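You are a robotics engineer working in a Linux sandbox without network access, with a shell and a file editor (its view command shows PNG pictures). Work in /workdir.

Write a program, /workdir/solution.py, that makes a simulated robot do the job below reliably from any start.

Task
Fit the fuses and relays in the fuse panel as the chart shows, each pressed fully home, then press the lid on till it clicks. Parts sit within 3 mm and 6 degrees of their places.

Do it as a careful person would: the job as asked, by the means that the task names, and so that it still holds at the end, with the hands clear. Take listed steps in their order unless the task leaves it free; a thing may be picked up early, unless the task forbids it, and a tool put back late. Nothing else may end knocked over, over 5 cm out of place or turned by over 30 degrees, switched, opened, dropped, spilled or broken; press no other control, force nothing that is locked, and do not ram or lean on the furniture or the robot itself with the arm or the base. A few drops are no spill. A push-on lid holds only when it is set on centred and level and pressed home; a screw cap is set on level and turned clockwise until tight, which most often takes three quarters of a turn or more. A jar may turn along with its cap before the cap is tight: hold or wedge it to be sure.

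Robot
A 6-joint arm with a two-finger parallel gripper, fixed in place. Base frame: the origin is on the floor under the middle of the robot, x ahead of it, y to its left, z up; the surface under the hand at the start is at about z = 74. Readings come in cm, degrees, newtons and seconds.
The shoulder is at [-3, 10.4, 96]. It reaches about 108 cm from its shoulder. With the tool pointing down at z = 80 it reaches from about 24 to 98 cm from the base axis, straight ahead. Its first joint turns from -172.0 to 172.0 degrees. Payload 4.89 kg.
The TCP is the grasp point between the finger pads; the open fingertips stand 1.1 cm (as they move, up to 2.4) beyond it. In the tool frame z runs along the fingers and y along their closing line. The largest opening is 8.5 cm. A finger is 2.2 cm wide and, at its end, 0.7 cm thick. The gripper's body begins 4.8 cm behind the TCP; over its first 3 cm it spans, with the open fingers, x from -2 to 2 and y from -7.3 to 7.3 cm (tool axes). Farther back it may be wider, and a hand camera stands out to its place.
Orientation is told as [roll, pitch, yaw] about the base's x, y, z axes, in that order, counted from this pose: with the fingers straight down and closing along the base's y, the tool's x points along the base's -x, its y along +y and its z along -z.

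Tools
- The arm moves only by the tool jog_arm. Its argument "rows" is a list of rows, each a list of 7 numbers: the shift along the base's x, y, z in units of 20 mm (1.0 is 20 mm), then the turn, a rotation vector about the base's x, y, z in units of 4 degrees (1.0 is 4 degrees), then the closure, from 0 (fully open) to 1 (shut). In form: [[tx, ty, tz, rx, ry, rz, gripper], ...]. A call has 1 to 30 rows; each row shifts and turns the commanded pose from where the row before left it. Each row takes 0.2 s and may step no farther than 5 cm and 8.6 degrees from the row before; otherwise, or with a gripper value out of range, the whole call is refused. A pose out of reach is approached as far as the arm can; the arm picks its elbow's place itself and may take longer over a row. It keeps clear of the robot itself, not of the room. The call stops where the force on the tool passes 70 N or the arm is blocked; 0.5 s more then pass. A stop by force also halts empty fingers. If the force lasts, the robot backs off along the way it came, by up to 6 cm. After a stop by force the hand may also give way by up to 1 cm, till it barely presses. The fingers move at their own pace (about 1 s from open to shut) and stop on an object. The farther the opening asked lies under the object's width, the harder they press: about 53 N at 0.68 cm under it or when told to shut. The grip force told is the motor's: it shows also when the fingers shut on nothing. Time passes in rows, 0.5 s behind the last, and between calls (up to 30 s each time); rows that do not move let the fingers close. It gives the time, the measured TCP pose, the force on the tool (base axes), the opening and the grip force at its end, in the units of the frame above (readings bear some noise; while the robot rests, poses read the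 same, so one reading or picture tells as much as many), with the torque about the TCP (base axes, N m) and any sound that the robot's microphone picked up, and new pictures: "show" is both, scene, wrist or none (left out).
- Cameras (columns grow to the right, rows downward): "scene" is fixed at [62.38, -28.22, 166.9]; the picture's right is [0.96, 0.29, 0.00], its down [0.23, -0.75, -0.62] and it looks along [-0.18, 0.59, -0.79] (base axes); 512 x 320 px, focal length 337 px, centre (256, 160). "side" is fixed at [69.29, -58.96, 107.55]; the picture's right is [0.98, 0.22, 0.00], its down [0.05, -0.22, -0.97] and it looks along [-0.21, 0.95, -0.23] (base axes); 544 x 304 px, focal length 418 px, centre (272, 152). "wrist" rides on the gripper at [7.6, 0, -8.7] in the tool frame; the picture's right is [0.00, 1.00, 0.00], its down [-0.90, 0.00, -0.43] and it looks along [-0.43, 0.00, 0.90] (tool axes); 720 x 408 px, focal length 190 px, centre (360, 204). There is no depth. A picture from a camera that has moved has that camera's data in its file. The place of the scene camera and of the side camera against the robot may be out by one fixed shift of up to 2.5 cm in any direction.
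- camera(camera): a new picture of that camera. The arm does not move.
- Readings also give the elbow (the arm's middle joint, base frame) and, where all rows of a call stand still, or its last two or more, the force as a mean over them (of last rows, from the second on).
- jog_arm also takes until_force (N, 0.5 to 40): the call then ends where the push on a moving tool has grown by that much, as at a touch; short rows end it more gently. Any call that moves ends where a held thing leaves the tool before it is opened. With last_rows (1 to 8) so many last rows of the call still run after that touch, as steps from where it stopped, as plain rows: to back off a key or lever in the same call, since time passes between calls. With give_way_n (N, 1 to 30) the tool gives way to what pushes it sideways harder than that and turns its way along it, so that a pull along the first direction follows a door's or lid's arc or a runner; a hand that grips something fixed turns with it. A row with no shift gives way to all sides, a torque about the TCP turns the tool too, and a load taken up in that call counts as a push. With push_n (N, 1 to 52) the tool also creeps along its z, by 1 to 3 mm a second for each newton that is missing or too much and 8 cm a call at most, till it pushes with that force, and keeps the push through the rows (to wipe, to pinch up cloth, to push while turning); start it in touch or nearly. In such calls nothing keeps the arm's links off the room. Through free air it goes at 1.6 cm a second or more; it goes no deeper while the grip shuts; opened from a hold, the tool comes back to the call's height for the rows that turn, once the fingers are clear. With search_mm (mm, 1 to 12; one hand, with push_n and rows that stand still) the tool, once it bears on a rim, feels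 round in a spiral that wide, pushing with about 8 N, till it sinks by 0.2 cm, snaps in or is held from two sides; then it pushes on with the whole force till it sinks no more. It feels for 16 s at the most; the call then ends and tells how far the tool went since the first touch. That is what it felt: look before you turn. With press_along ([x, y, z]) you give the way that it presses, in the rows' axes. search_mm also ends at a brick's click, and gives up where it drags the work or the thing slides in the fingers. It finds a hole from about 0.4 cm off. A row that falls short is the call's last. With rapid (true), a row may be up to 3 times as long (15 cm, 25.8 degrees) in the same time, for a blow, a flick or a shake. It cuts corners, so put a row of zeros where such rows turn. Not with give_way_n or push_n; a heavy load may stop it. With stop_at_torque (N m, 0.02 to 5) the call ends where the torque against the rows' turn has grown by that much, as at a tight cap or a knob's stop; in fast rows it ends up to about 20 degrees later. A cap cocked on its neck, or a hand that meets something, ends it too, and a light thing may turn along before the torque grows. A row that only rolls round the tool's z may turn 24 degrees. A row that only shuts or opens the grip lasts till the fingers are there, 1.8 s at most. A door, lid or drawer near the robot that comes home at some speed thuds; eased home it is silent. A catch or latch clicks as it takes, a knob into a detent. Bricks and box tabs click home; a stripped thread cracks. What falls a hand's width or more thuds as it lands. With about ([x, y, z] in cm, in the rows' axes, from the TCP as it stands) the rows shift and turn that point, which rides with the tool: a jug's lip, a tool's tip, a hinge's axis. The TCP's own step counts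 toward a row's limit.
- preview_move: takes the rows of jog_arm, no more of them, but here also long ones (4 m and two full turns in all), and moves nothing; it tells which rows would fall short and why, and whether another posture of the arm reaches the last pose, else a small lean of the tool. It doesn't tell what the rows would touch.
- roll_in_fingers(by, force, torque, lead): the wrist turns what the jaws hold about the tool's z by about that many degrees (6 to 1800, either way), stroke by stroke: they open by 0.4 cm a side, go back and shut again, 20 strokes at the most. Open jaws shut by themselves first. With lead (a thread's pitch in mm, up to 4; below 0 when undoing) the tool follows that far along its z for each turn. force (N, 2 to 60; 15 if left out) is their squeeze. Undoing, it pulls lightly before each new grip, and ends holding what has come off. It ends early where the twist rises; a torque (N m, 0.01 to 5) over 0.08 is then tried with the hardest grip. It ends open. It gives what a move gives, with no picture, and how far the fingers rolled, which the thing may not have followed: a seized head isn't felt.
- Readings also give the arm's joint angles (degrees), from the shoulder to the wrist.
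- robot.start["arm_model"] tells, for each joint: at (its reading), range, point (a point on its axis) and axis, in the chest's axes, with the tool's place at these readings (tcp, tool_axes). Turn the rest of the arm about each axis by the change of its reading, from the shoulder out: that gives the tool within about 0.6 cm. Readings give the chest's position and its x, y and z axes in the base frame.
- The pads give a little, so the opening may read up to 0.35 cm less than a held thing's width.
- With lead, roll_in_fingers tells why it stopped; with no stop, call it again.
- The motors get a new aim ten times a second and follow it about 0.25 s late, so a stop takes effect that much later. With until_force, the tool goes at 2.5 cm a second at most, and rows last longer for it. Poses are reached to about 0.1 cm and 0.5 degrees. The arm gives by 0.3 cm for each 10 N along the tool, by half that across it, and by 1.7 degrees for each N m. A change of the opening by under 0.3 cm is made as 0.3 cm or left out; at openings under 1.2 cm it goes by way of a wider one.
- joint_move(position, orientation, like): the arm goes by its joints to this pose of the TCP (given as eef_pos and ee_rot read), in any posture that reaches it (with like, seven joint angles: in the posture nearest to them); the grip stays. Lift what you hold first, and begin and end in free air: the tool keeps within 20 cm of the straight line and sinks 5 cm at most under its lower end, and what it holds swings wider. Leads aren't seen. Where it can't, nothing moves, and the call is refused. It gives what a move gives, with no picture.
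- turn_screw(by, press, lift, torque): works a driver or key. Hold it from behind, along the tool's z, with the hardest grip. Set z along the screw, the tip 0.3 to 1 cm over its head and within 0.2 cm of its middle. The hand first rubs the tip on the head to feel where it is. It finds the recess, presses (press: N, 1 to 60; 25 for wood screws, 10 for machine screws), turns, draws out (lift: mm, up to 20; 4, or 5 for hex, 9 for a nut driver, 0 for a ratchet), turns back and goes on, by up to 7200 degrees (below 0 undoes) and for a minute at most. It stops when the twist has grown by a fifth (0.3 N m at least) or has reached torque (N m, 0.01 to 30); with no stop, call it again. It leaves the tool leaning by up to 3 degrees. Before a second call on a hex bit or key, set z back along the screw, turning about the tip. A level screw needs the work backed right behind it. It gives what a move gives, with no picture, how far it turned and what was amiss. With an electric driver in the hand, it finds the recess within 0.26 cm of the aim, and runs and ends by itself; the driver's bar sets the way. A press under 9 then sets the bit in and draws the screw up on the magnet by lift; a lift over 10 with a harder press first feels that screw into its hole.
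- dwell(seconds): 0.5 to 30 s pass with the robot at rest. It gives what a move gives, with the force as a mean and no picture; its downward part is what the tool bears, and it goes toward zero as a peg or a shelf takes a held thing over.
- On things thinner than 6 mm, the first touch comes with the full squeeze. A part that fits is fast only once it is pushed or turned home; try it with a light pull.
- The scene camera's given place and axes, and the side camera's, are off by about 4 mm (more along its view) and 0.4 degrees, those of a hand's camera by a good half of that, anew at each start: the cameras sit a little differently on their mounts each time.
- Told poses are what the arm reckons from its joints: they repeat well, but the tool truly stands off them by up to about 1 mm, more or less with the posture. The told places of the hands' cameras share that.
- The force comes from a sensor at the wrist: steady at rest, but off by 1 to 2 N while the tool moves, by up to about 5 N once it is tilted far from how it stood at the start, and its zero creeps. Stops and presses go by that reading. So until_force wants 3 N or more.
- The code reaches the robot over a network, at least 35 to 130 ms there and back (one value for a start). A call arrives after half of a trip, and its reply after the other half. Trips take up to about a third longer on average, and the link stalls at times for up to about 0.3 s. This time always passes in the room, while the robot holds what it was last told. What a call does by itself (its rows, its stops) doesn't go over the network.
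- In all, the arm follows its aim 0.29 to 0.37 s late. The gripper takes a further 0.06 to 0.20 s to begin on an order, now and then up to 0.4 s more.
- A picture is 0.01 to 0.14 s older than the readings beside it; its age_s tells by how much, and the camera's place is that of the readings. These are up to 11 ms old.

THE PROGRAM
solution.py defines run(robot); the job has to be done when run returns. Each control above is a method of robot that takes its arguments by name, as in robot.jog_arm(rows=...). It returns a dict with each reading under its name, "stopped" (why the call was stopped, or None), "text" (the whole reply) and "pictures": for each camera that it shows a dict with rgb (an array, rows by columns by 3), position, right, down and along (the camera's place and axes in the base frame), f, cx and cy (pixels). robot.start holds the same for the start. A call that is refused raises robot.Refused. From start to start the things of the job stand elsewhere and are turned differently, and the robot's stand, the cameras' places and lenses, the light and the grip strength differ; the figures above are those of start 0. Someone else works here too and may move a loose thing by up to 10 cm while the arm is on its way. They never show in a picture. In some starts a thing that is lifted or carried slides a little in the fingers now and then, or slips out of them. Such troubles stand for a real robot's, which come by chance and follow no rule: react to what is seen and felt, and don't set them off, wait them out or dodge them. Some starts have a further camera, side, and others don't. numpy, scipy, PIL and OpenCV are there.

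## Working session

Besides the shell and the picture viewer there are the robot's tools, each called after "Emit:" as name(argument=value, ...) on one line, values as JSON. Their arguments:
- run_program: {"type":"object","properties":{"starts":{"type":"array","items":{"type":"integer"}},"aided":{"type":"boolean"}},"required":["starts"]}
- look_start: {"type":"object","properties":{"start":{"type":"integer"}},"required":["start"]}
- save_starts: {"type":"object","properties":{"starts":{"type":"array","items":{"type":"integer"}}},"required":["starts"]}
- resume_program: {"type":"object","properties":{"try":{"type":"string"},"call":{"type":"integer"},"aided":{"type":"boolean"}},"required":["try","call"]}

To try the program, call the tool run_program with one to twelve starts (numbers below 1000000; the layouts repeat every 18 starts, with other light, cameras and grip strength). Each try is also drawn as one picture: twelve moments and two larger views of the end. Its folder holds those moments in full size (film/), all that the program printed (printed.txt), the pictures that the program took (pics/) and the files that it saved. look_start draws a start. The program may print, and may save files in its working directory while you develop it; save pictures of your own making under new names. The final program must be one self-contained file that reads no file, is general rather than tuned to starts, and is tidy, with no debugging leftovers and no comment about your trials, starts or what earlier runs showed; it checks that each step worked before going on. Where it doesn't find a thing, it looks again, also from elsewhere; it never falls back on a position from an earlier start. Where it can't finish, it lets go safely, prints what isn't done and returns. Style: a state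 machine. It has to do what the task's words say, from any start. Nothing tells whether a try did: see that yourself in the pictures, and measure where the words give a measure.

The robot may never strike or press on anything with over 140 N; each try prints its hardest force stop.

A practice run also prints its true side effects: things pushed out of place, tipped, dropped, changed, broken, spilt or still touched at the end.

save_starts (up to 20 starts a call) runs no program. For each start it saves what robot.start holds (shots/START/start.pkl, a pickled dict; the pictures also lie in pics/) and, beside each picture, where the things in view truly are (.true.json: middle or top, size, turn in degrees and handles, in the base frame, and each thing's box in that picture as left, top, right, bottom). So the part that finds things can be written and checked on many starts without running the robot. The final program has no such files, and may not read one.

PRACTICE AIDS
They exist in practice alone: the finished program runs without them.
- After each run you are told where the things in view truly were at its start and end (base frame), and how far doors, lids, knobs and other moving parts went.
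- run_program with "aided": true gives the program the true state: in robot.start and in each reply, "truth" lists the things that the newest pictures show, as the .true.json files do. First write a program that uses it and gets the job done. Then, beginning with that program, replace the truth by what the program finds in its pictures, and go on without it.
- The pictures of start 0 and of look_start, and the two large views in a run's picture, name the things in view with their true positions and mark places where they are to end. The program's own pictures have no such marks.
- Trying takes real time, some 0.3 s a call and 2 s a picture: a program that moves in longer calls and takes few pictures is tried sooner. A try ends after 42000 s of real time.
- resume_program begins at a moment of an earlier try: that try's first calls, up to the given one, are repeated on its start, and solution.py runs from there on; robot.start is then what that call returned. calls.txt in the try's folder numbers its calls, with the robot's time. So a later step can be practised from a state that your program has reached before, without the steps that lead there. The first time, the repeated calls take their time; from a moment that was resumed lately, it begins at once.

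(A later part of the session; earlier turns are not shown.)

```bash
cd /workdir && cat src/55_scene.py src/60_looking.py src/65_planning.py
```

```text
# ---------------------------------------------------------------------------------------------
# What is known of the scene
# ---------------------------------------------------------------------------------------------

TABLE_ABOUT = 74.0


@dataclass(eq=False)
class Part:
    """A loose thing: a fuse, a relay or the lid. It counts as seen once a close look has borne it out."""
    shape: Shape
    colour: str
    pose: np.ndarray
    seen: bool = False
    socket: int = None
    taken_from: list = field(default_factory=list)
    setbacks: int = 0

    @property
    def moves(self):
        return len(self.taken_from)

    @property
    def name(self):
        return f"{self.colour} {NAMES[self.shape]}"

    @property
    def middle(self):
        return apply(self.pose, self.shape.middle)


class Scene:
    def __init__(self):
        self.table = TABLE_ABOUT
        self.panel = self.chart = self.lid = None
        self.parts, self.mistaken = [], []
        self.bumps = Boxes()
        self.wanted = [None] * len(SOCKETS)

    def seat(self, socket):
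        """The pose of a part that is home in this socket."""
        _, x, y = SOCKETS[socket]
        return self.panel @ shift(x, y, SOCKET_FLOOR)

    def socket_at(self, T):
        return min(range(len(SOCKETS)), key=lambda socket: gap_between(self.seat(socket), T)[0])

    def open_sockets(self, colour=None):
        filled = [part.socket for part in self.parts]
        return [k for k, wanted in enumerate(self.wanted) if k not in filled and colour in (None, wanted)]

    def lacking(self, colour):
        """How many parts of this colour are still to be found."""
        return self.wanted.count(colour) - sum(part.colour == colour for part in self.parts)

    def is_new(self, place, without=None):
        """Whether no known part lies at this place."""
        return all(np.linalg.norm(place - part.middle) > 1.2 for part in self.parts if part is not without)

    def is_possible(self, shape, T):
        """Whether a part in this pose would have its middle clear of the fixtures and of the fitted parts."""
        fitted = [part.shape.solid.at(part.pose) for part in self.parts if part.socket is not None]
        return sum(fitted, self.fixtures()).distance(apply(T, shape.middle))[0] > shape.size.min() / 4

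    def forget(self, part):
        self.parts.remove(part)
        self.mistaken.append(part)

    def fixtures(self):
        boxes = PANEL.solid.at(self.panel)
        for rack, relative in RACKS_ON_PANEL.items():
            boxes += rack.solid.at(self.panel @ relative)
        if self.chart is not None:
            boxes += CHART.solid.at(self.chart, 0.8) + CHART_LEG.at(self.chart @ inverse(CHART_FACE), 0.8)
        return boxes

    def loose_things(self, without=None):
        boxes = Boxes()
        for part in self.parts + [self.lid]:
            if part is not None and part is not without:
                boxes += part.shape.solid.at(part.pose, 0.3 if part is self.lid else 0.0)
        return boxes

    def things(self, without=None):
        """Everything that stands on the table, but for one part."""
        return self.fixtures() + self.loose_things(without)

    def obstacles(self, without=None):
        return self.things(without) + self.bumps + Boxes.of((-200, 200, -200, 200, self.table - 50, self.table))

# ---------------------------------------------------------------------------------------------
# Choosing where to look from
# ---------------------------------------------------------------------------------------------

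SIGHT = turn(Y, -14)[:3, :3] @ Z
VIEW_CHANGES = sorted(itertools.product(range(-180, 180, 20), (0, 12, 24, 36, 48), (0, 3, 6, 10, 16)),
                      key=lambda change: abs(change[0]) / 30 + change[1] / 16 + change[2] / 4)


def viewpoints(arm, scene, target, distance, yaw, pitch=0.0):
    """Free poses from which the hand camera sees the target, those most like the wish first."""
    obstacles, body = scene.obstacles(), hand_boxes(arm.gap) + arm.load
    tipping = cross(unit((target - arm.kinematics.base) * (1, 1, 0)), Z)
    for more_yaw, lean, farther in VIEW_CHANGES:
        axes = (turn(tipping, lean) @ tool_pose(None, 0, pitch, yaw + more_yaw))[:3, :3]
        T = pose(axes, target - axes @ ((distance + farther) * SIGHT + arm.lens.mount[:3, 3]))
        if arm.room(T, body, obstacles) > 1.2:
            yield T


def look_from(arm, scene, poses):
    """A picture from the first of these poses that the arm gets to."""
    for T in itertools.islice(poses, 12):
        try:
            arm.travel(T, scene.obstacles(), scene.table)
            return arm.picture()
        except Blocked:
            continue
    raise Blocked("no place to look from")

# ---------------------------------------------------------------------------------------------
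# Planning grasps and places
# ---------------------------------------------------------------------------------------------

FINGER_ROOM = 0.1
APPROACH = 3.5
RELEASE = 0.8
SHUT = 0.01


@dataclass
class Grasp:
    """A way to hold a part, told in the part's frame.

    The pads close along one of its axes on a width, with middle halfway between them.
    """
    tool: np.ndarray
    axis: int
    middle: np.ndarray
    width: float
    opening: float
    merit: float = 0.0

    def way_in(self, T):
        """The direction from which the fingers come: downward, but along their pads."""
        closing = (T @ self.tool)[:3, 1]
        return unit(closing[2] * closing - Z)

    def squared(self, tool):
        """This grasp made from that tool pose, once the pads have squared and centred the part."""
        tool = align(tool[:3, 1], np.eye(3)[self.axis] * np.sign(tool[self.axis, 1]), self.middle) @ tool
        return replace(self, tool=tool @ shift(y=apply(inverse(tool), self.middle)[1]))


def pad_spans(shape, axis):
    """Where the pads close along this axis of a part: (width, points of the gripped face)."""
    low, high = np.array([-shape.size[0] / 2, -shape.size[1] / 2, 0]), shape.size * (0.5, 0.5, 1)
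    if axis == 2:
        low[2] = -shape.pin_length
    lines = [np.arange(a + 0.05, b, 0.1) if k != axis else [(a + b) / 2] for k, (a, b) in enumerate(zip(low, high))]
    return high[axis] - low[axis], np.array(list(itertools.product(*lines)))


def grasps(part, arm, scene, axes, suits, skews=(0,)):
    """Ways to take a part between opposite faces, the best first.

    suits(tool) rates a tool pose in the part's frame for what is to follow (None if it will not do).
    """
    obstacles, near = scene.obstacles(part), scene.things(part)
    near = near[[near[k:k + 1].distance(part.middle)[0] < 12 for k in range(len(near))]]
    found = []
    for axis, skew in itertools.product(axes, skews):
        width, face = pad_spans(part.shape, axis)
        closing = np.eye(3)[axis]
        T = shift(*part.middle) @ turn(Z, skew) @ shift(*-part.middle) @ part.pose
        for angle, side in itertools.product(range(0, 360, 10), (1, -1)):
            along = turn(closing, angle)[:3, :3] @ (-Z if axis != 2 else Y)
            frame = pose(np.transpose([cross(side * closing, along), side * closing, along]), face.mean(0))
            slant = angle_between(T[:3, :3] @ along, -Z)
            if slant > (25 if skew or axis == 2 else 62) or arm.kinematics.links(T @ frame @ shift(z=-tip_length(width))) is None:
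                continue
            spread = width + abs(np.sin(np.radians(skew))) * 2.5
            merit, tool, opening = place_pads(T, frame, apply(inverse(frame), face), spread, near, scene.table, suits)
            if tool is not None:
                merit -= (0.3 * (slant / 45) ** 2 + abs(skew) / 40 + 0.5 * (axis == 2)
                          + min(gap_between(arm.pose, T @ frame)[1], 30) / 150
                          + abs(arm.kinematics.spin(T @ frame)) / 600)
                found.append(Grasp(inverse(part.pose) @ T @ tool, axis, face.mean(0), width, opening, merit))
    for grasp in sorted(found, key=lambda grasp: -grasp.merit):
        if has_room(arm, part.pose, grasp, obstacles):
            yield grasp


def place_pads(T, frame, face, width, near, table, suits):
    """The best (merit, tool pose, opening) for fingers that point along the frame's z at this face."""
    best, down = (-np.inf, None, None), -(T @ frame)[2, 2]
    reach = np.ptp(face[:, 0]) / 2 + 0.3
    for spare, offset in itertools.product((1.2, 0.75, 0.5), np.arange(-1.8, 1.81, 0.2)):
        if abs(offset) > reach:
            continue
        fingers = finger_boxes(width + spare)
        level = frame @ shift(offset, 0, -tip_length(width))
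        deepest = (lowest((fingers + finger_boxes(width)).at(T @ level)) - table - FINGER_ROOM) / down
        under = face[abs(face[:, 0] - offset) < 1.1, 2]
        for depth in np.arange(min(deepest, face[:, 2].min() + 1.8), face[:, 2].min(), -0.12):
            area = 0.01 * np.count_nonzero(under < depth)
            merit = np.log(min(area, 3) + 1e-6) + 0.6 * spare - 0.05 * abs(offset)
            if area < 0.3 or merit < best[0]:
                break
            tool = level @ shift(z=depth)
            bonus = suits(tool)
            if bonus is not None and fingers.at(T @ tool).clearance(near, 0.3) > FINGER_ROOM:
                if merit + bonus > best[0]:
                    best = merit + bonus, tool, width + spare
                break
    return best


def drags(part, arm, scene):
    """Ways to slide a part to a handier place with the fingertips on it, as (tool pose, stroke), the best first."""
    things, obstacles = scene.things(part), scene.obstacles(part)
    solid, body = part.shape.solid.at(part.pose), hand_boxes(SHUT)
    top = np.r_[part.middle[:2], solid.corners()[..., 2].max()]
    outward, tight = bearing(top - arm.kinematics.base), min(0.1, solid.clearance(things) - 0.1)
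    shares = np.linspace(0, 1, 8)

    def handiness(stroke):
        radius = np.linalg.norm((top + stroke - arm.kinematics.base)[:2])
        return min(things.distance(top + stroke)[0], 7) - max(0, radius - 80) / 2 - np.linalg.norm(stroke) / 8

    def free(T, steps):
        return all(arm.room(shift(*step) @ T, body, obstacles) > 0.5 * FINGER_ROOM for step in steps)

    touches = [tool_pose(top, 0, -lean, outward + yaw) @ shift(-1.1 * (lean > 0), 0, -tip_length(SHUT)) @ turn(Z, flip)
               for lean in (0, 20, 32, 40, 48) for yaw in (0, 15, -15, 30, -30, 45, -45, 90) for flip in (180, 0)]
    touches = [T for T in touches if abs(arm.kinematics.spin(T)) < 160 and free(T, np.outer((-0.2, 1.5, APPROACH), Z))]
    strokes = [apply(turn(Z, heading), length * X) for heading in range(0, 360, 15) for length in (4, 8, 14)]
    for stroke in sorted(strokes, key=handiness, reverse=True):
        if handiness(stroke) > handiness(0 * X) - 1.5 and all(
                solid.at(shift(*share * stroke)).clearance(things) > tight for share in shares):
            yield from ((T, stroke) for T in touches if free(T, np.outer(shares, stroke)))


def lid_grasps():
    """Ways to take the lid by its rib, the most upright first."""
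    for lean, axis in sorted(itertools.product(range(-32, 33, 8), (1, 0)), key=lambda way: abs(way[0]) - 18 * way[1]):
        width, closing = RIB_SIZE[axis], np.eye(3)[axis]
        tips = shift(z=LID_TOP + 0.25 + 1.1 * abs(np.sin(np.radians(lean)))) @ turn(closing, lean)
        for y in (closing, -closing):
            tool = tips @ pose(np.transpose([cross(y, -Z), y, -Z])) @ shift(z=-tip_length(width))
            yield Grasp(tool, axis, RIB_TOP * Z, width, min(width + 2.5, FULL_GAP))


def has_room(arm, T, grasp, obstacles):
    """Whether the hand can come in to, or go down with, a part at this pose."""
    body, back = hand_boxes(grasp.opening), -grasp.way_in(T)
    return all(arm.room(shift(*way * back) @ T @ grasp.tool, body, obstacles) > 0.5 * FINGER_ROOM
               for way in (0, 0.8, 2, APPROACH, APPROACH + 2))


def free_place(arm, scene, part, grasp, places):
    """The first of these poses at which the hand can put the part down (None if there is none)."""
    obstacles = scene.obstacles(part)
    letting_go = replace(grasp, opening=grasp.width + RELEASE)
    for T in places:
        hand = T @ grasp.tool
        if (hand[2, 2] < -0.45 and abs(arm.kinematics.spin(hand)) < 160
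                and has_room(arm, shift(z=0.1) @ T, letting_go, obstacles)):
            return T


def way_out(scene, part):
    """The sidestep that frees a part from under the panel's terminals before it is lifted."""
    terminals = Boxes.of(*TERMINALS).at(scene.panel)
    for step in np.arange(0, 3.5, 0.4):
        out = step * scene.panel[:3, 1]
        if all(part.shape.solid.at(shift(*out + up * Z) @ part.pose).clearance(terminals) > 0.15 for up in (0.5, 1, 1.5)):
            return out
    return np.zeros(3)


def suits_standing(shape):
    """Rates grasps with which a part can be stood on its pins, the camera above it."""
    fingers = finger_boxes(shape.size[0])[[0, 1, 4, 5]]
    floor = -0.25 if shape is FUSE else 0.4 - shape.pin_length

    def rate(tool):
        slant = angle_between(tool[:3, 2], -Z)
        if slant < 58 and tool[2, 0] > -0.2 and lowest(fingers.at(tool)) > floor:
            return -0.3 * (slant / 45) ** 2
    return rate


def suits_fitting(shape):
    """Rates grasps from the head's end that leave the part free to go into its socket."""
    def rate(tool):
        if tool[2, 2] < -0.999 and tool[2, 3] - tip_length(abs(tool[:3, 1]) @ shape.size) > 0.7:
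            return -0.3 * np.hypot(*tool[:2, 3])
    return rate


def free_spots(arm, scene, part):
    """Places on the table in front of the panel, the roomiest and handiest first."""
    spots = apply(scene.panel, level_points(np.arange(-32, 33, 2.0), np.arange(-25, -11, 2.0), 0))
    room = scene.obstacles(part)[:-1].distance(spots + 0.5 * Z)
    radius = np.linalg.norm((spots - arm.kinematics.base)[:, :2], axis=1)
    merit = np.minimum(room, 7) - abs(radius - 62) / 6 - np.linalg.norm(spots - part.middle, axis=1) / 25
    for place in part.taken_from[2:]:
        merit -= 3 * (np.linalg.norm(spots - place, axis=1) < 8)
    chosen = []
    for k in np.argsort(-merit):
        if room[k] > 3 and len(chosen) < 8 and all(np.linalg.norm(spots[k] - other) > 5 for other in chosen):
            chosen.append(spots[k])
    return chosen


def standing_places(arm, scene, part):
    """Poses in which a part stands on its pins: a fuse in the rack, a relay on the table."""
    if part.shape is RELAY:
        return [shift(*spot + RELAY.pin_length * Z) @ turn(Z, bearing(spot - arm.kinematics.base) + yaw) @ way
                for spot in free_spots(arm, scene, part) for yaw in (0, 30, -30) for way in RELAY.alike]
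    slots = [scene.panel @ RACKS_ON_PANEL[FUSE_RACK] @ shift(x, y, RACK_TOP + 0.35) for x, y in RACK_SLOTS]
    others = scene.loose_things(part)
    return [T @ way for T in np.roll(slots, -part.setbacks, axis=0) if others.distance(T[:3, 3])[0] > 2.5
            for way in FUSE.alike]


def lying_places(arm, scene, part):
    """Poses in which a part lies with its pins away from the robot and room for a slanted hand at its head."""
    obstacles, body = scene.obstacles(part), hand_boxes(part.shape.size[0] + 1.2)
    for spot, yaw in itertools.product(free_spots(arm, scene, part), (0, 35, -35, 70, -70)):
        heading = bearing(spot - arm.kinematics.base) + yaw
        hand = tool_pose(spot + 1.4 * Z, 0, -45, heading) @ shift(z=-2.3)
        if all(arm.room(shift(z=up) @ hand, body, obstacles) > 0.1 for up in (0, APPROACH, TRAVEL_HEIGHT)):
            for way in part.shape.alike:
                yield (shift(*spot + part.shape.size[1] / 2 * Z) @ turn(Z, heading - 90) @ turn(X, 90)
                       @ shift(*-part.shape.middle) @ way)


def socket_places(scene, part):
    """The seats that are open to a part; a fuse fits either way round."""
    ways = FUSE.alike if part.shape is FUSE else [np.eye(4)]
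    return [scene.seat(socket) @ way for socket in scene.open_sockets(part.colour) for way in ways]
```

```bash
cd /workdir && sed -n 1,340p src/70_job.py
```

```text
# ---------------------------------------------------------------------------------------------
# The job, as a state machine: each state does one step, checks it and names the next state
# ---------------------------------------------------------------------------------------------

SQUEEZE = 0.7
ALMOST_HOME = 0.2


class Stuck(Exception):
    """The job cannot go on."""


class Job:
    def __init__(self, robot):
        self.arm, self.scene = Arm(robot), Scene()
        self.counts = Counter()
        self.views, self.readings = [], []
        self.part = self.grasp = self.taken_at = None
        self.part_views = []
        self.calibrated = self.lid_on = False
        self.trouble = None

    # Steps that several states share

    def count(self, what, limit):
        """How often this has come up before; too often ends the job."""
        self.counts[what] += 1
        if self.counts[what] > limit:
            raise Stuck(what)
        return self.counts[what] - 1

    @property
    def front(self):
        """The hand's yaw at which the camera is toward the panel's front."""
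        return bearing(self.scene.panel[:3, 1])

    @property
    def held_pose(self):
        return self.arm.pose @ inverse(self.grasp.tool)

    def travel(self, goal, opening=None):
        self.arm.travel(goal, self.scene.obstacles(self.grasp and self.part), self.scene.table, opening)

    def look_at(self, target, distance, yaw, pitch=0.0):
        """A picture of the target, taken with the open hand turned by yaw from the front."""
        return look_from(self.arm, self.scene, viewpoints(self.arm, self.scene, target, distance, self.front + yaw, pitch))

    def free_place(self, grasp, places):
        return free_place(self.arm, self.scene, self.part, grasp, places)

    def hold(self, grasp):
        self.grasp = grasp
        self.arm.load = self.part.shape.solid.at(inverse(grasp.tool)) if grasp else Boxes()

    def gripping(self, grasp):
        return -0.45 < self.arm.gap - grasp.width < 0.35

    def close_on(self, grasp):
        """From above the part: go down, grip it and lift it. False if the fingers did not get it."""
        arm, part = self.arm, self.part
        goal, back = part.pose @ grasp.tool, -grasp.way_in(part.pose)
        part.taken_from.append(part.middle)
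        arm.move(shift(*1.6 * back) @ goal, 1.0)
        touched = arm.feel(goal, 0.15, 4)
        if (arm.pose - goal)[:3, 3] @ back < 0.35:
            if touched:
                arm.move(shift(*0.2 * back) @ arm.aim)
            arm.grip(grasp.width - SQUEEZE)
            if self.gripping(grasp):
                self.hold(grasp.squared(inverse(part.pose) @ arm.pose))
                if self.lift(back):
                    return True
                self.hold(None)
            arm.grip(min(max(grasp.opening, arm.gap + RELEASE), FULL_GAP))
        arm.move(shift(*APPROACH * back) @ arm.aim, 1.0)
        part.setbacks += 1
        return False

    def lift(self, back):
        """Draw the gripped part clear of where it lies. False if it catches on something."""
        arm, part = self.arm, self.part
        on_panel = part.middle[2] - self.scene.table > DECK + 1
        out = np.zeros(3) if on_panel else way_out(self.scene, part)
        if out.any() and arm.feel(shift(*out + 0.05 * Z) @ arm.aim, 0.3, 8):
            return False
        self.taken_at = arm.pose
        return not arm.feel(shift(*2 * back) @ arm.aim, 0.4, 40 if on_panel else 8)

    def measure_hold(self, view):
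        """Measure where the part sits in the fingers. False if the picture does not show that."""
        part, grasp = self.part, self.grasp
        if not self.gripping(grasp):
            raise Blocked("the fingers lost their hold")
        guess = view.tool @ inverse(grasp.tool)
        if part.shape is LID:
            fit = fit_edges(LID, guess, [view], (0.3, 0.1, 0.3, 1, 3, 1), axes=view.tool[:3, :3], reaches=(10, 5, 3))
            T, sure = fit.pose, fit.support()
        else:
            T, sure = fit_held(part.shape, part.colour, guess, view)
        self.note("hold", (inverse(view.tool) @ (T - guess) @ np.r_[part.shape.middle, 1])[:3], rotation_between(guess, T) @ view.tool[:3, :3], sure, self.arm.gap)
        if sure > 0.4:
            self.hold(replace(grasp, tool=inverse(T) @ view.tool))
        return sure > 0.4

    def line_up(self, T, fixture, at, height):
        """Hold the part this high over a pose on a fixture; gives that pose as the picture shows it."""
        self.travel(shift(z=height) @ T @ self.grasp.tool)
        view = self.arm.picture()
        if not self.measure_hold(view):
            return None
        screens = self.scene.loose_things(self.part) + self.part.shape.solid.at(self.held_pose)
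        fit = fit_edges(fixture, at, [view], (0.15, 0.15, 0.1, 0.1, 0.1, 0.3), screens, reaches=(3,))
        self.note("line up", (inverse(at) @ (fit.pose @ inverse(at) @ T - T))[:3, 3], fit.support())
        return fit.pose @ inverse(at) @ T if fit.support() > 0.4 else T

    def height_over(self, T):
        return (self.held_pose - T)[2, 3]

    def let_go(self):
        arm = self.arm
        self.part.pose = self.held_pose
        arm.grip(min(self.grasp.width + RELEASE, FULL_GAP))
        self.hold(None)
        arm.rise(APPROACH)

    def press_on(self, top):
        """Press with the shut fingertips on a point; gives how much higher than that it stays."""
        arm, scene = self.arm, self.scene
        obstacles = scene.obstacles(self.part)
        for yaw, lean in itertools.product((0, 180, 90, -90), (0, -10, -20)):
            T = tool_pose(top + 1.1 * np.sin(np.radians(-lean)) * Z, 0, lean, self.front + yaw) @ shift(z=-tip_length(SHUT))
            if arm.room(T, hand_boxes(SHUT), obstacles) > 0.05:
                arm.travel(shift(z=2.5) @ T, scene.obstacles(), scene.table, SHUT)
                arm.sounds = ""
                if arm.feel(shift(z=-0.6) @ T, 0.15, 5):
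                    for force in (30, 42, 52):
                        if not arm.clicked:
                            arm.follow([], rest=5, push_n=force, press_along=[0, 0, -1])
                height = (arm.pose - T)[2, 3]
                self.note("pressed", height, arm.force, arm.sounds)
                arm.rise(APPROACH + 2, 0.7)
                return height
        raise Blocked("no room to press")

    # Getting to know the scene

    def overview(self):
        """Find the panel, the chart and the lid from high above."""
        arm, scene = self.arm, self.scene
        stations = ((46, -14, (-10, 25, 60)), (58, -5, (45, 20, -5)), (52, -10, (-35, 10, 40)), (36, 0, (-60, 15, 85)))
        radius, pitch, headings = stations[self.count("the panel and its chart were not found", len(stations))]
        foot = arm.kinematics.base * (1, 1, 0) + scene.table * Z
        views = []
        for heading in sorted(headings, key=lambda h: abs(h - bearing(arm.pose[:3, 3] - foot))):
            place = foot + apply(turn(Z, heading), (radius, 0, 34))
            arm.travel(tool_pose(place, 0, pitch, heading), Boxes(), scene.table + 19)
            views.append(arm.picture())
        panel = find_panel(views, foot + apply(turn(Z, np.mean(headings)), (62, 0, 0)))
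        chart = find_chart(views, panel.pose)
        self.note("overview", panel.firmness(), chart.firmness())
        if min(panel.firmness(), chart.firmness()) < 0.4:
            return self.overview
        scene.panel, scene.chart, self.views = panel.pose, chart.pose, views
        self.place_lid(views, apply(scene.panel, (-20, 5, 0)), 40)
        return self.calibrate

    def place_lid(self, views, middle, reach):
        """Find the lid on the table in these views. True if it is clearly there."""
        scene = self.scene
        fit = find_lid(views, middle * (1, 1, 0) + scene.table * Z, reach, scene.fixtures(), scene.lid and scene.lid.pose)
        self.note("lid", fit.support(), fit.firmness(), apply(inverse(scene.panel), fit.pose[:3, 3]))
        if fit.firmness() > 0.45:
            scene.lid = scene.lid or Part(LID, "black", fit.pose)
            scene.lid.pose = fit.pose
        return fit.firmness() > 0.45

    def track_lid(self, view):
        """Keep up with the lid, where this view shows the place at which it was."""
        scene = self.scene
        if scene.lid and view.shows(apply(scene.lid.pose, LID.points), scene.fixtures()).mean() > 0.5:
            fit = fit_edges(LID, scene.lid.pose, [view], (0.3, 0.3, 0.1, 0.05, 0.05, 1), scene.fixtures(), reaches=(3,))
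            if fit.support() < 0.4:
                self.note("lid moved?", fit.support())
                self.place_lid([view], scene.lid.middle, 12)

    def calibrate(self):
        """Look at the panel from all round, to place it and the hand camera exactly."""
        scene = self.scene
        looks = ((8, 90, -25), (4, 130, 0), (8, 0, 10), (0, 0, -25), (8, -90, -25), (-4, -90, 0), (-4, -150, 0))
        views = [self.look_at(apply(scene.panel, (x, 0, 4)), 19, yaw, pitch) for x, yaw, pitch in looks]
        panel = calibrate(self.arm.lens, views, scene.panel)
        self.note("calibrated", panel[2, 3], [round(fit_edges(PANEL, panel, [view], (0.01,) * 6, reaches=()).firmness(), 2) for view in views])
        if min(fit_edges(PANEL, panel, [view], (0.01,) * 6, reaches=()).firmness() for view in views) < 0.4:
            self.arm.lens.offset = np.eye(4)
            return self.overview
        scene.panel, scene.table, self.calibrated = panel, panel[2, 3], True
        self.views += views
        return self.read_chart

    def read_chart(self):
        """Read the chart from close by, until two pictures agree on every socket."""
        scene = self.scene
        stations = ((0, 14, 30, 0), (0, 18, 34, 0), (-8, 16, 28, 20), (8, 16, 28, -20), (0, 16, 26, 0), (0, 12, 36, 10))
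        x, y, distance, yaw = stations[self.count("the chart could not be read", len(stations))]
        view = self.look_at(apply(scene.chart, (x, y, 0)), distance, yaw, -35)
        fit = find_chart([view], scene.panel, scene.chart)
        self.note("chart", fit.firmness(), (fit.pose - scene.chart)[:3, 3])
        if fit.firmness() > 0.65:
            scene.chart = fit.pose
            self.readings.append(read_chart(view, scene.chart))
            scene.wanted = [next((colour for colour in read if colour and read.count(colour) > 1), None)
                            for read in zip(*self.readings)]
        return self.survey if all(scene.wanted) else self.read_chart

    def survey(self):
        """Look over the table for the parts that are still lacking, from new places each time."""
        scene = self.scene
        again = self.count("not all parts were found", 6)
        back, front = (np.linspace(-36, 34, 4), np.linspace(34, -36, 4)) if not again else (np.linspace(-48, 42, 5), np.linspace(42, -48, 5))
        stations = [(x, 11 - 4 * (again % 3)) for x in back] + [(x, -17 - 3 * (again % 2)) for x in front]
        self.arm.opening = FULL_GAP
        views = self.views + [self.look_at(apply(scene.panel, (x, y, 0)), 28, (0, 30, -30)[again % 3], 5) for x, y in stations]
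        self.views = []
        self.place_lid(views[-len(stations):], scene.lid.middle if scene.lid else scene.panel[:3, 3], 12 if scene.lid else 50)
        levels = (0, RACK_TOP, SOCKET_TOP, LID_TOP) if again else (0,)
        found = [(Part(shape, colour, T), sure) for shape in COLOURS for colour in COLOURS[shape] if scene.lacking(colour)
                 for T, sure in find_parts(shape, colour, views, scene.panel[:3, 3], 70, levels, scene.things(),
                                           scene.lacking(colour) + again)
                 if sure > 0.3 and scene.is_possible(shape, T)]

        def doubt(part, sure):
            mistakes = sum(other.colour == part.colour and np.linalg.norm(other.middle - part.middle) < 3
                           for other in scene.mistaken)
            return 0.2 * mistakes + np.linalg.norm(part.middle - scene.panel[:3, 3]) / 200 - sure

        for part, sure in sorted(found, key=lambda pair: doubt(*pair)):
            if scene.lacking(part.colour) and scene.is_new(part.middle):
                scene.parts.append(part)
                self.note("found", part.name, sure, apply(inverse(scene.panel), part.middle)[:2].round()) if sure < 0.6 or again else 0
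        return self.choose

    # Fitting the fuses and relays

    def choose(self):
        """Pick the next part: those beside the panel first, while the panel is still low."""
        scene = self.scene
        if not scene.open_sockets():
            return self.check_panel
        for part in [part for part in scene.parts if part.setbacks > 2 and not part.seen]:
            scene.forget(part)
        loose = [part for part in scene.parts if part.socket is None]
        hopeful = [part for part in loose if part.setbacks < 12 and part.moves < 18]
        if len(loose) < len(scene.open_sockets()) and all(part.setbacks > 2 for part in hopeful):
            if not hopeful or self.counts["not all parts were found"] < 3:
                return self.survey
        if not hopeful:
            raise Stuck("some parts could not be fitted")
        self.part = min(hopeful, key=lambda part: (part.setbacks // 3, part is not self.part,
                                                   PANEL.solid.at(scene.panel).distance(part.middle)[0]))
        return self.inspect

    def refit(self, views):
        """Fit the part anew in these views. True if it is clearly there, in the last of them too."""
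        part, screens = self.part, self.scene.things(self.part)
        T, sure = fit_part(part.shape, part.colour, views, part.middle, self.scene.table, screens, part.pose)
        latest = fit_edges(part.shape, T, views[-1:], (0.1, 0.1, 0.1, 1, 1, 1), screens, reaches=())
        now = sureness(part.shape, part.colour, latest, views[-1:], screens)
        self.note("refit", len(views), sure, now, apply(inverse(self.scene.panel) @ T, part.shape.middle), T[:3, 2] @ self.scene.panel[:3, :3])
        if sure < (0.48 if len(views) > 1 else 0.58) or now < 0.3 or not self.scene.is_possible(part.shape, T):
            return False
        part.pose, part.seen, self.part_views = T, True, views
        return True

    def inspect(self):
        """Look at the part closely: from two sides, unless it is a fuse that shows clearly at once."""
        part, views = self.part, []
        self.arm.opening = FULL_GAP
        for yaw in (-40, 40):
            views.append(self.look_at(part.middle, 18, yaw + 25 * (part.setbacks % 3), -12))
            self.track_lid(views[-1])
            if (len(views) > 1 or part.shape is FUSE and not part.setbacks) and self.refit(views):
                return self.take
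        return self.search

    def search(self):
        """The part is not where it was: look for it round about."""
        scene, part = self.scene, self.part
        self.arm.opening = FULL_GAP
        part.setbacks += 1
        middle = part.middle * (1, 1, 0) + scene.table * Z
        views = [self.look_at(middle, 25, yaw + 20 * (part.setbacks % 3), -5) for yaw in (60, 0, -80)]
        self.track_lid(views[-1])
        for T, sure in find_parts(part.shape, part.colour, views, middle, 18, (0, RACK_TOP, SOCKET_TOP, LID_TOP),
                                  scene.things(part), 1):
            self.note("search", sure, apply(inverse(scene.panel) @ T, part.shape.middle))
            if (sure > 0.45 and part.setbacks < 8 and scene.is_possible(part.shape, T)
                    and scene.is_new(apply(T, part.shape.middle), part)):
                part.pose = T
                return self.choose
        scene.forget(part)
        return self.choose

    def plans(self):
        """What may be done with the part, as (next state, grasp), the most useful first."""
        arm, scene, part = self.arm, self.scene, self.part
        if part.pose[2, 2] > 0.7:
            part.pose, clear = keyed(part.pose, self.part_views) if part.shape is RELAY else (part.pose, 1)
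            self.note("key", clear)
            if clear > 0.3:
                for grasp in grasps(part, arm, scene, (1,) if part.shape is FUSE else (0, 1), suits_fitting(part.shape)):
                    if self.free_place(grasp, socket_places(scene, part)) is not None:
                        yield self.insert, grasp
        places = standing_places(arm, scene, part)
        for grasp in grasps(part, arm, scene, (0,) if part.shape is FUSE else (0, 1), suits_standing(part.shape)):
            if self.free_place(grasp, places) is not None:
                yield self.stand, grasp
        places = list(lying_places(arm, scene, part))
        for skews in ((0,), (-28, -15, 15, 28)) + ((-40, 40),) * (part.setbacks > 2):
            for grasp in grasps(part, arm, scene, (0, 1, 2), lambda tool: 0, skews):
                worth_trying = grasp.merit > 0 or part.setbacks > 4
                if worth_trying and self.free_place(grasp.squared(grasp.tool), places) is not None:
                    yield self.lay, grasp

    def take(self):
        """Hover over the part, look once more, then grip it."""
        arm, part = self.arm, self.part
        if part.setbacks % 6 == 5 and lowest(part.shape.solid.at(part.pose)) < self.scene.table + 0.3:
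            part.setbacks += 1
            return self.drag
        for looks in range(4):
            purpose, grasp = next(self.plans(), (None, None))
            if grasp is None:
                part.setbacks += 1
                return self.drag if len(self.part_views) > 1 else self.choose
            hover = shift(*-APPROACH * grasp.way_in(part.pose)) @ part.pose @ grasp.tool
            distance, angle = gap_between(arm.pose, hover)
            self.travel(hover, grasp.opening)
            if looks == 3 or (looks and distance < 1.5 and angle < 15):
                break
```

```bash
cd /workdir && sed -n 341,662p src/70_job.py
```

```text
            if not self.refit(self.part_views[-2:] + [arm.picture()]):
                part.setbacks += 1
                return self.choose
        self.note("grasp", purpose.__name__, grasp.axis, grasp.opening, grasp.merit, angle_between((part.pose @ grasp.tool)[:3, 2], -Z))
        return purpose if self.close_on(grasp) else self.choose

    def drag(self):
        """The part cannot be taken where it lies: slide it to a handier place with the fingertips."""
        arm, part = self.arm, self.part
        touch, stroke = next(drags(part, arm, self.scene), (None, None))
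        if touch is None:
            part.setbacks += 2
            return self.choose
        self.note("drag", stroke, angle_between(touch[:3, 2], -Z))
        self.travel(shift(z=APPROACH) @ touch, SHUT)
        arm.move(shift(z=1.4) @ touch, 1.0)
        if arm.feel(shift(z=-0.4) @ touch, 0.15, 4):
            arm.follow(line(arm.aim, shift(*stroke) @ arm.aim, 0.5), push_n=8, press_along=[0, 0, -1])
            part.pose = shift(*(arm.pose - touch)[:2, 3]) @ part.pose
        arm.aim = arm.pose
        arm.rise(APPROACH)
        return self.choose

    def set_down(self, places):
        """Put the part on the table at the first of these places that is free."""
        arm, scene = self.arm, self.scene
        T = self.free_place(self.grasp, places)
        if T is None:
            return self.put_back
        self.travel(shift(z=3) @ T @ self.grasp.tool)
        self.measure_hold(arm.picture())
        goal = T @ self.grasp.tool
        arm.move(shift(z=1.5) @ goal, 1.0)
        if arm.feel(shift(z=-0.2) @ goal, 0.13, 3):
            if self.height_over(T) > 0.6:
                scene.bumps += Boxes.of(block(*T[:2, 3], 2, 2, scene.table, scene.table + 0.5))
                raise Blocked("the place is not free")
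            arm.rise(0.1)
        self.let_go()
        return self.choose

    def lay(self):
        """Lay the part in the open, where it can be taken in a better way."""
        places = list(lying_places(self.arm, self.scene, self.part))
        return self.set_down(places + [shift(z=0.3) @ T for T in places])

    def stand(self):
        """Stand the part on its pins, so that it can be taken from above."""
        arm, scene, part = self.arm, self.scene, self.part
        places = standing_places(arm, scene, part)
        if part.shape is RELAY:
            return self.set_down(places)
        for width in (0.4, 0.7):
            T = self.free_place(self.grasp, places)
            if T is not None:
                T = self.line_up(T, FUSE_RACK, scene.panel @ RACKS_ON_PANEL[FUSE_RACK], 2.2)
            if T is None:
                break
            arm.move(shift(z=1.5) @ T @ self.grasp.tool, 0.5)
            if not arm.feel(shift(z=-1.0) @ T @ self.grasp.tool, 0.13, 3):
                break
            if self.height_over(T) > 0.1:
                self.note("rack touch", (inverse(scene.panel) @ (self.held_pose - T))[:3, 3])
                arm.seek(9, width)
            self.note("rack", (inverse(scene.panel) @ (self.held_pose - T))[:3, 3], arm.force)
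            if self.height_over(T) < 0.4 and self.gripping(self.grasp):
                arm.rise(0.15)
                self.let_go()
                return self.choose
            arm.rise(2)
        part.setbacks += 1
        return self.lay

    def insert(self):
        """Feel the part's pins into its socket and push it home."""
        arm, scene, part = self.arm, self.scene, self.part
        pins = part.shape.pin_length
        for width in (0.3, 0.5):
            T = self.free_place(self.grasp, socket_places(scene, part))
            if T is not None:
                T = self.line_up(T, PANEL, scene.panel, pins + 1.5)
            if T is None:
                break
            arm.move(shift(z=pins + 0.7) @ T @ self.grasp.tool, 0.5)
            arm.sounds = ""
            arm.feel(shift(z=pins - 0.3) @ T @ self.grasp.tool, 0.12, 4)
            self.note("touch", (inverse(scene.panel) @ (self.held_pose - T))[:3, 3])
            self.mark()
            arm.seek(25, width)
            self.note("sought", (inverse(scene.panel) @ (self.held_pose - T))[:3, 3], arm.force, arm.sounds)
            if not self.gripping(self.grasp):
                raise Blocked("the fingers lost their hold")
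            if arm.clicked or self.height_over(T) < pins - 0.3:
                for force in (28,) if arm.clicked else (38, 32):
                    arm.feel(shift(z=-2.2) @ arm.aim, 0.14, force)
                self.note("pushed", (inverse(scene.panel) @ (self.held_pose - T))[:3, 3], arm.force, arm.sounds)
                self.let_go()
                part.socket = scene.socket_at(T)
                return self.confirm
            arm.rise(2)
        part.setbacks += 1
        return self.stand

    def seat_error(self, part, views):
        """How high a part stands over its seat in these views (None if it is not upright in its socket)."""
        scene, seat = self.scene, self.scene.seat(part.socket)
        panel = fit_edges(PANEL, scene.panel, views, (0.15, 0.15, 0.1, 0.1, 0.1, 0.3), scene.loose_things(), reaches=(3,))
        seat = panel.pose @ inverse(scene.panel) @ seat
        screens = scene.things(part)
        fits = [fit_edges(part.shape, shift(z=up) @ seat, views, (0.05, 0.05, 0.2, 1, 1, 1), screens, reaches=(3,))
                for up in (0, 0.45, 0.9)]
        sure, height = max((sureness(part.shape, part.colour, fit, views, screens), (fit.pose - seat)[2, 3]) for fit in fits)
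        self.note("seated", part.name, sure, height)
        return height if sure > 0.4 else None

    def confirm(self):
        """See that the part stands in its socket, and press on it unless it was heard to go home."""
        arm, scene, part = self.arm, self.scene, self.part
        seat, clicked = scene.seat(part.socket), arm.clicked
        part.pose = seat
        arm.opening = FULL_GAP
        height = self.seat_error(part, [self.look_at(part.middle, 15, 0, -15)])
        if height is None:
            height = self.seat_error(part, [self.look_at(part.middle, 15, yaw, -15) for yaw in (-50, 50)])
        if height is not None and clicked and height < 2 * ALMOST_HOME:
            return self.choose
        for _ in range(3):
            if height is not None:
                height = self.press_on(apply(seat, part.shape.size * Z))
                if arm.clicked or abs(height) < ALMOST_HOME:
                    return self.choose
        part.socket = None
        part.setbacks += 1
        return self.choose

    def check_panel(self):
        """See that every part is still down in its socket before the lid hides them."""
        scene = self.scene
        self.count("the parts do not stay in their sockets", 6)
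        self.arm.opening = FULL_GAP
        views = [self.look_at(apply(scene.panel, (x, 0, SOCKET_TOP)), 17, yaw, -12) for x, yaw in ((6, 25), (-6, -25))]
        for part in scene.parts:
            height = self.seat_error(part, views)
            if (height is None or height > 1.5 * ALMOST_HOME) and not self.counts[part]:
                self.counts[part] += 1
                self.part, self.arm.sounds = part, ""
                return self.confirm
        return self.find_lid

    # The lid

    def find_lid(self):
        """Look at the lid where it was last seen, then farther afield."""
        scene = self.scene
        again = self.count("the lid could not be found or fitted", 10)
        self.arm.opening = FULL_GAP
        places = [scene.lid.middle] if scene.lid else []
        for place in places + list(apply(scene.panel, level_points((-32, 0, 32), (12, -16), 0))):
            views = [self.look_at(place, 27, yaw + 15 * (again % 3), -10) for yaw in (-45, 30)]
            found = False
            if scene.lid:
                fit = fit_edges(LID, scene.lid.pose, views, (1, 1, 1, 5, 5, 5), scene.fixtures(), reaches=(10, 5, 3))
                self.note("lid refit", fit.support(), fit.firmness())
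                if fit.firmness() > 0.6:
                    scene.lid.pose, found = fit.pose, True
            if found or self.place_lid(views, place, 22):
                scene.lid.pose = lid_facing(scene.lid.pose, views)
                self.part, self.part_views = scene.lid, views
                return self.take_lid
        return self.find_lid

    def take_lid(self):
        """Hover over the lid, look once more, then grip its rib."""
        arm, scene, lid = self.arm, self.scene, self.part
        obstacles = scene.obstacles(lid)
        for way, grasp in itertools.product((0, 180), lid_grasps()):
            seat = scene.panel @ shift(z=LID_SEAT) @ turn(Z, way)
            if has_room(arm, lid.pose, grasp, obstacles) and self.free_place(grasp, [seat]) is not None:
                break
        else:
            raise Stuck("the lid is out of reach")
        self.travel(shift(z=APPROACH) @ lid.pose @ grasp.tool, grasp.opening)
        view = arm.picture()
        fit = fit_edges(LID, lid.pose, self.part_views + [view], (0.3, 0.3, 0.2, 0.5, 0.5, 1), scene.fixtures(), reaches=(5, 3))
        now = fit_edges(LID, fit.pose, [view], (0.1, 0.1, 0.1, 0.3, 0.3, 0.3), scene.fixtures(), reaches=(3,))
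        self.note("lid hover", fit.support(), now.support(), (fit.pose - lid.pose)[:3, 3], grasp.axis, way, angle_between((lid.pose @ grasp.tool)[:3, 2], -Z))
        if now.support() < 0.4:
            return self.find_lid
        lid.pose = fit.pose
        return self.set_lid if self.close_on(grasp) else self.find_lid

    def set_lid(self):
        """Set the lid on the panel, centred and level, and push it down."""
        arm, scene = self.arm, self.scene
        step = DECK - LID_SEAT
        for width in (0.4, 0.7):
            T = self.free_place(self.grasp, [scene.panel @ shift(z=LID_SEAT) @ turn(Z, way) for way in (0, 180)])
            if T is None:
                break
            self.travel(shift(z=6.5) @ T @ self.grasp.tool)
            if not self.measure_hold(arm.picture()):
                break
            arm.move(shift(z=6.5) @ T @ self.grasp.tool, 1.0)
            arm.sounds = ""
            self.mark()
            if not arm.feel(shift(z=step + 0.6) @ T @ self.grasp.tool, 0.4, 5):
                arm.feel(shift(z=-0.5) @ T @ self.grasp.tool, 0.12, 5)
            self.note("touch", (inverse(scene.panel) @ (self.held_pose - T))[:3, 3], arm.sounds)
            if step / 2 < self.height_over(T) < step + 0.4:
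                arm.seek(20, width)
                self.note("sought", (inverse(scene.panel) @ (self.held_pose - T))[:3, 3], arm.force, arm.sounds)
            if self.height_over(T) < step - 0.15:
                if not arm.clicked:
                    arm.feel(shift(z=-2.2) @ arm.aim, 0.12, 40)
                self.note("pushed", (inverse(scene.panel) @ (self.held_pose - T))[:3, 3], arm.force, arm.sounds)
                self.let_go()
                return self.check_lid
            arm.rise(6)
        return self.put_back

    def check_lid(self):
        """See that the lid sits square on the panel, and press on it unless it was heard to click."""
        arm, scene, lid = self.arm, self.scene, self.part
        seat, clicked = scene.panel @ shift(z=LID_SEAT), arm.clicked
        arm.opening = FULL_GAP
        views = [self.look_at(lid.middle, 27, yaw, -20) for yaw in (-40, 40)]
        fit = fit_edges(LID, lid.pose, views, (0.3, 0.3, 0.4, 2, 2, 2), reaches=(5, 3))
        lid.pose = fit.pose
        distance, angle = min((gap_between(seat @ turn(Z, way), fit.pose) for way in (0, 180)), key=lambda gap: gap[1])
        self.note("lid check", fit.support(), (inverse(seat) @ fit.pose)[:3, 3], angle, clicked)
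        if fit.support() < 0.4 or distance > 1.0 or angle > 3:
            return self.find_lid
        for _ in range(3):
            if clicked:
                self.lid_on = True
                return self.finish
            height = self.press_on(apply(seat, RIB_TOP * Z))
            clicked = arm.clicked or abs(height) < ALMOST_HOME / 2
        return self.find_lid

    # When something goes wrong, and the end

    def recover(self):
        """After a move that was stopped or refused: see what the hand holds, get clear and go on."""
        arm, scene = self.arm, self.scene
        self.count("too many moves went wrong", 60)
        if self.grasp:
            arm.grip(arm.opening)
            if not self.gripping(self.grasp):
                return self.dropped
        if self.part:
            self.part.setbacks += 1
        arm.follow(line(arm.aim, shift(z=3) @ arm.aim, 1.0))
        if self.grasp:
            return self.put_back
        if not self.calibrated:
            return self.overview
        if not all(scene.wanted):
            return self.read_chart
        return self.find_lid if self.part and self.part is scene.lid else self.choose

    def dropped(self):
        """The part has left the fingers: it should be somewhere below them."""
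        part, T = self.part, self.held_pose
        part.pose = shift(z=self.scene.table - lowest(part.shape.solid.at(T))) @ T
        self.hold(None)
        self.arm.follow(line(self.arm.aim, shift(z=APPROACH) @ self.arm.aim, 1.0))
        return self.find_lid if part.shape is LID else self.search

    def put_back(self):
        """Put what the hand holds down where it was taken, or else straight below."""
        arm, goal = self.arm, self.taken_at
        self.part.setbacks += 1
        try:
            self.travel(shift(z=3) @ goal)
        except Blocked:
            goal = shift(z=self.scene.table - lowest(arm.load.at(arm.aim))) @ arm.aim
        arm.grip(arm.opening)
        if not self.gripping(self.grasp):
            return self.dropped
        if arm.feel(shift(z=-0.2) @ goal, 0.15, 4):
            arm.rise(0.1)
        self.let_go()
        return self.find_lid if self.part.shape is LID else self.choose

    def finish(self):
        """Let go of anything still held, lift the hand clear and tell how the job stands."""
        arm, scene = self.arm, self.scene
        with suppress(Blocked, arm.robot.Refused):
            if self.grasp:
                self.put_back()
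            arm.opening = FULL_GAP
            arm.rise(max(1, scene.table + 22 - arm.pose[2, 3]), 3.0)
        if self.lid_on:
            print("All fuses and relays are in their sockets and the lid is on.")
        else:
            empty = [f"{scene.wanted[k] or 'unread'} {NAMES[SOCKETS[k][0]]}" for k in scene.open_sockets()]
            print(f"Not finished: {self.trouble}. The lid is not on. Not fitted: {', '.join(empty) or 'nothing'}.")

    def step(self, state):
        """Run a state and give the next."""
        try:
            return state()
        except (Blocked, self.arm.robot.Refused, ValueError) as trouble:
            self.note("blocked:", trouble, __import__("traceback").format_exc() if isinstance(trouble, ValueError) else "")
            return self.recover
        except Stuck as trouble:
            self.trouble = trouble
            return self.finish

    def note(self, *things):
        pass

    def mark(self):
        pass


def run(robot):
    job = Job(robot)
    state = job.overview
    while state:
        state = job.step(state)
```

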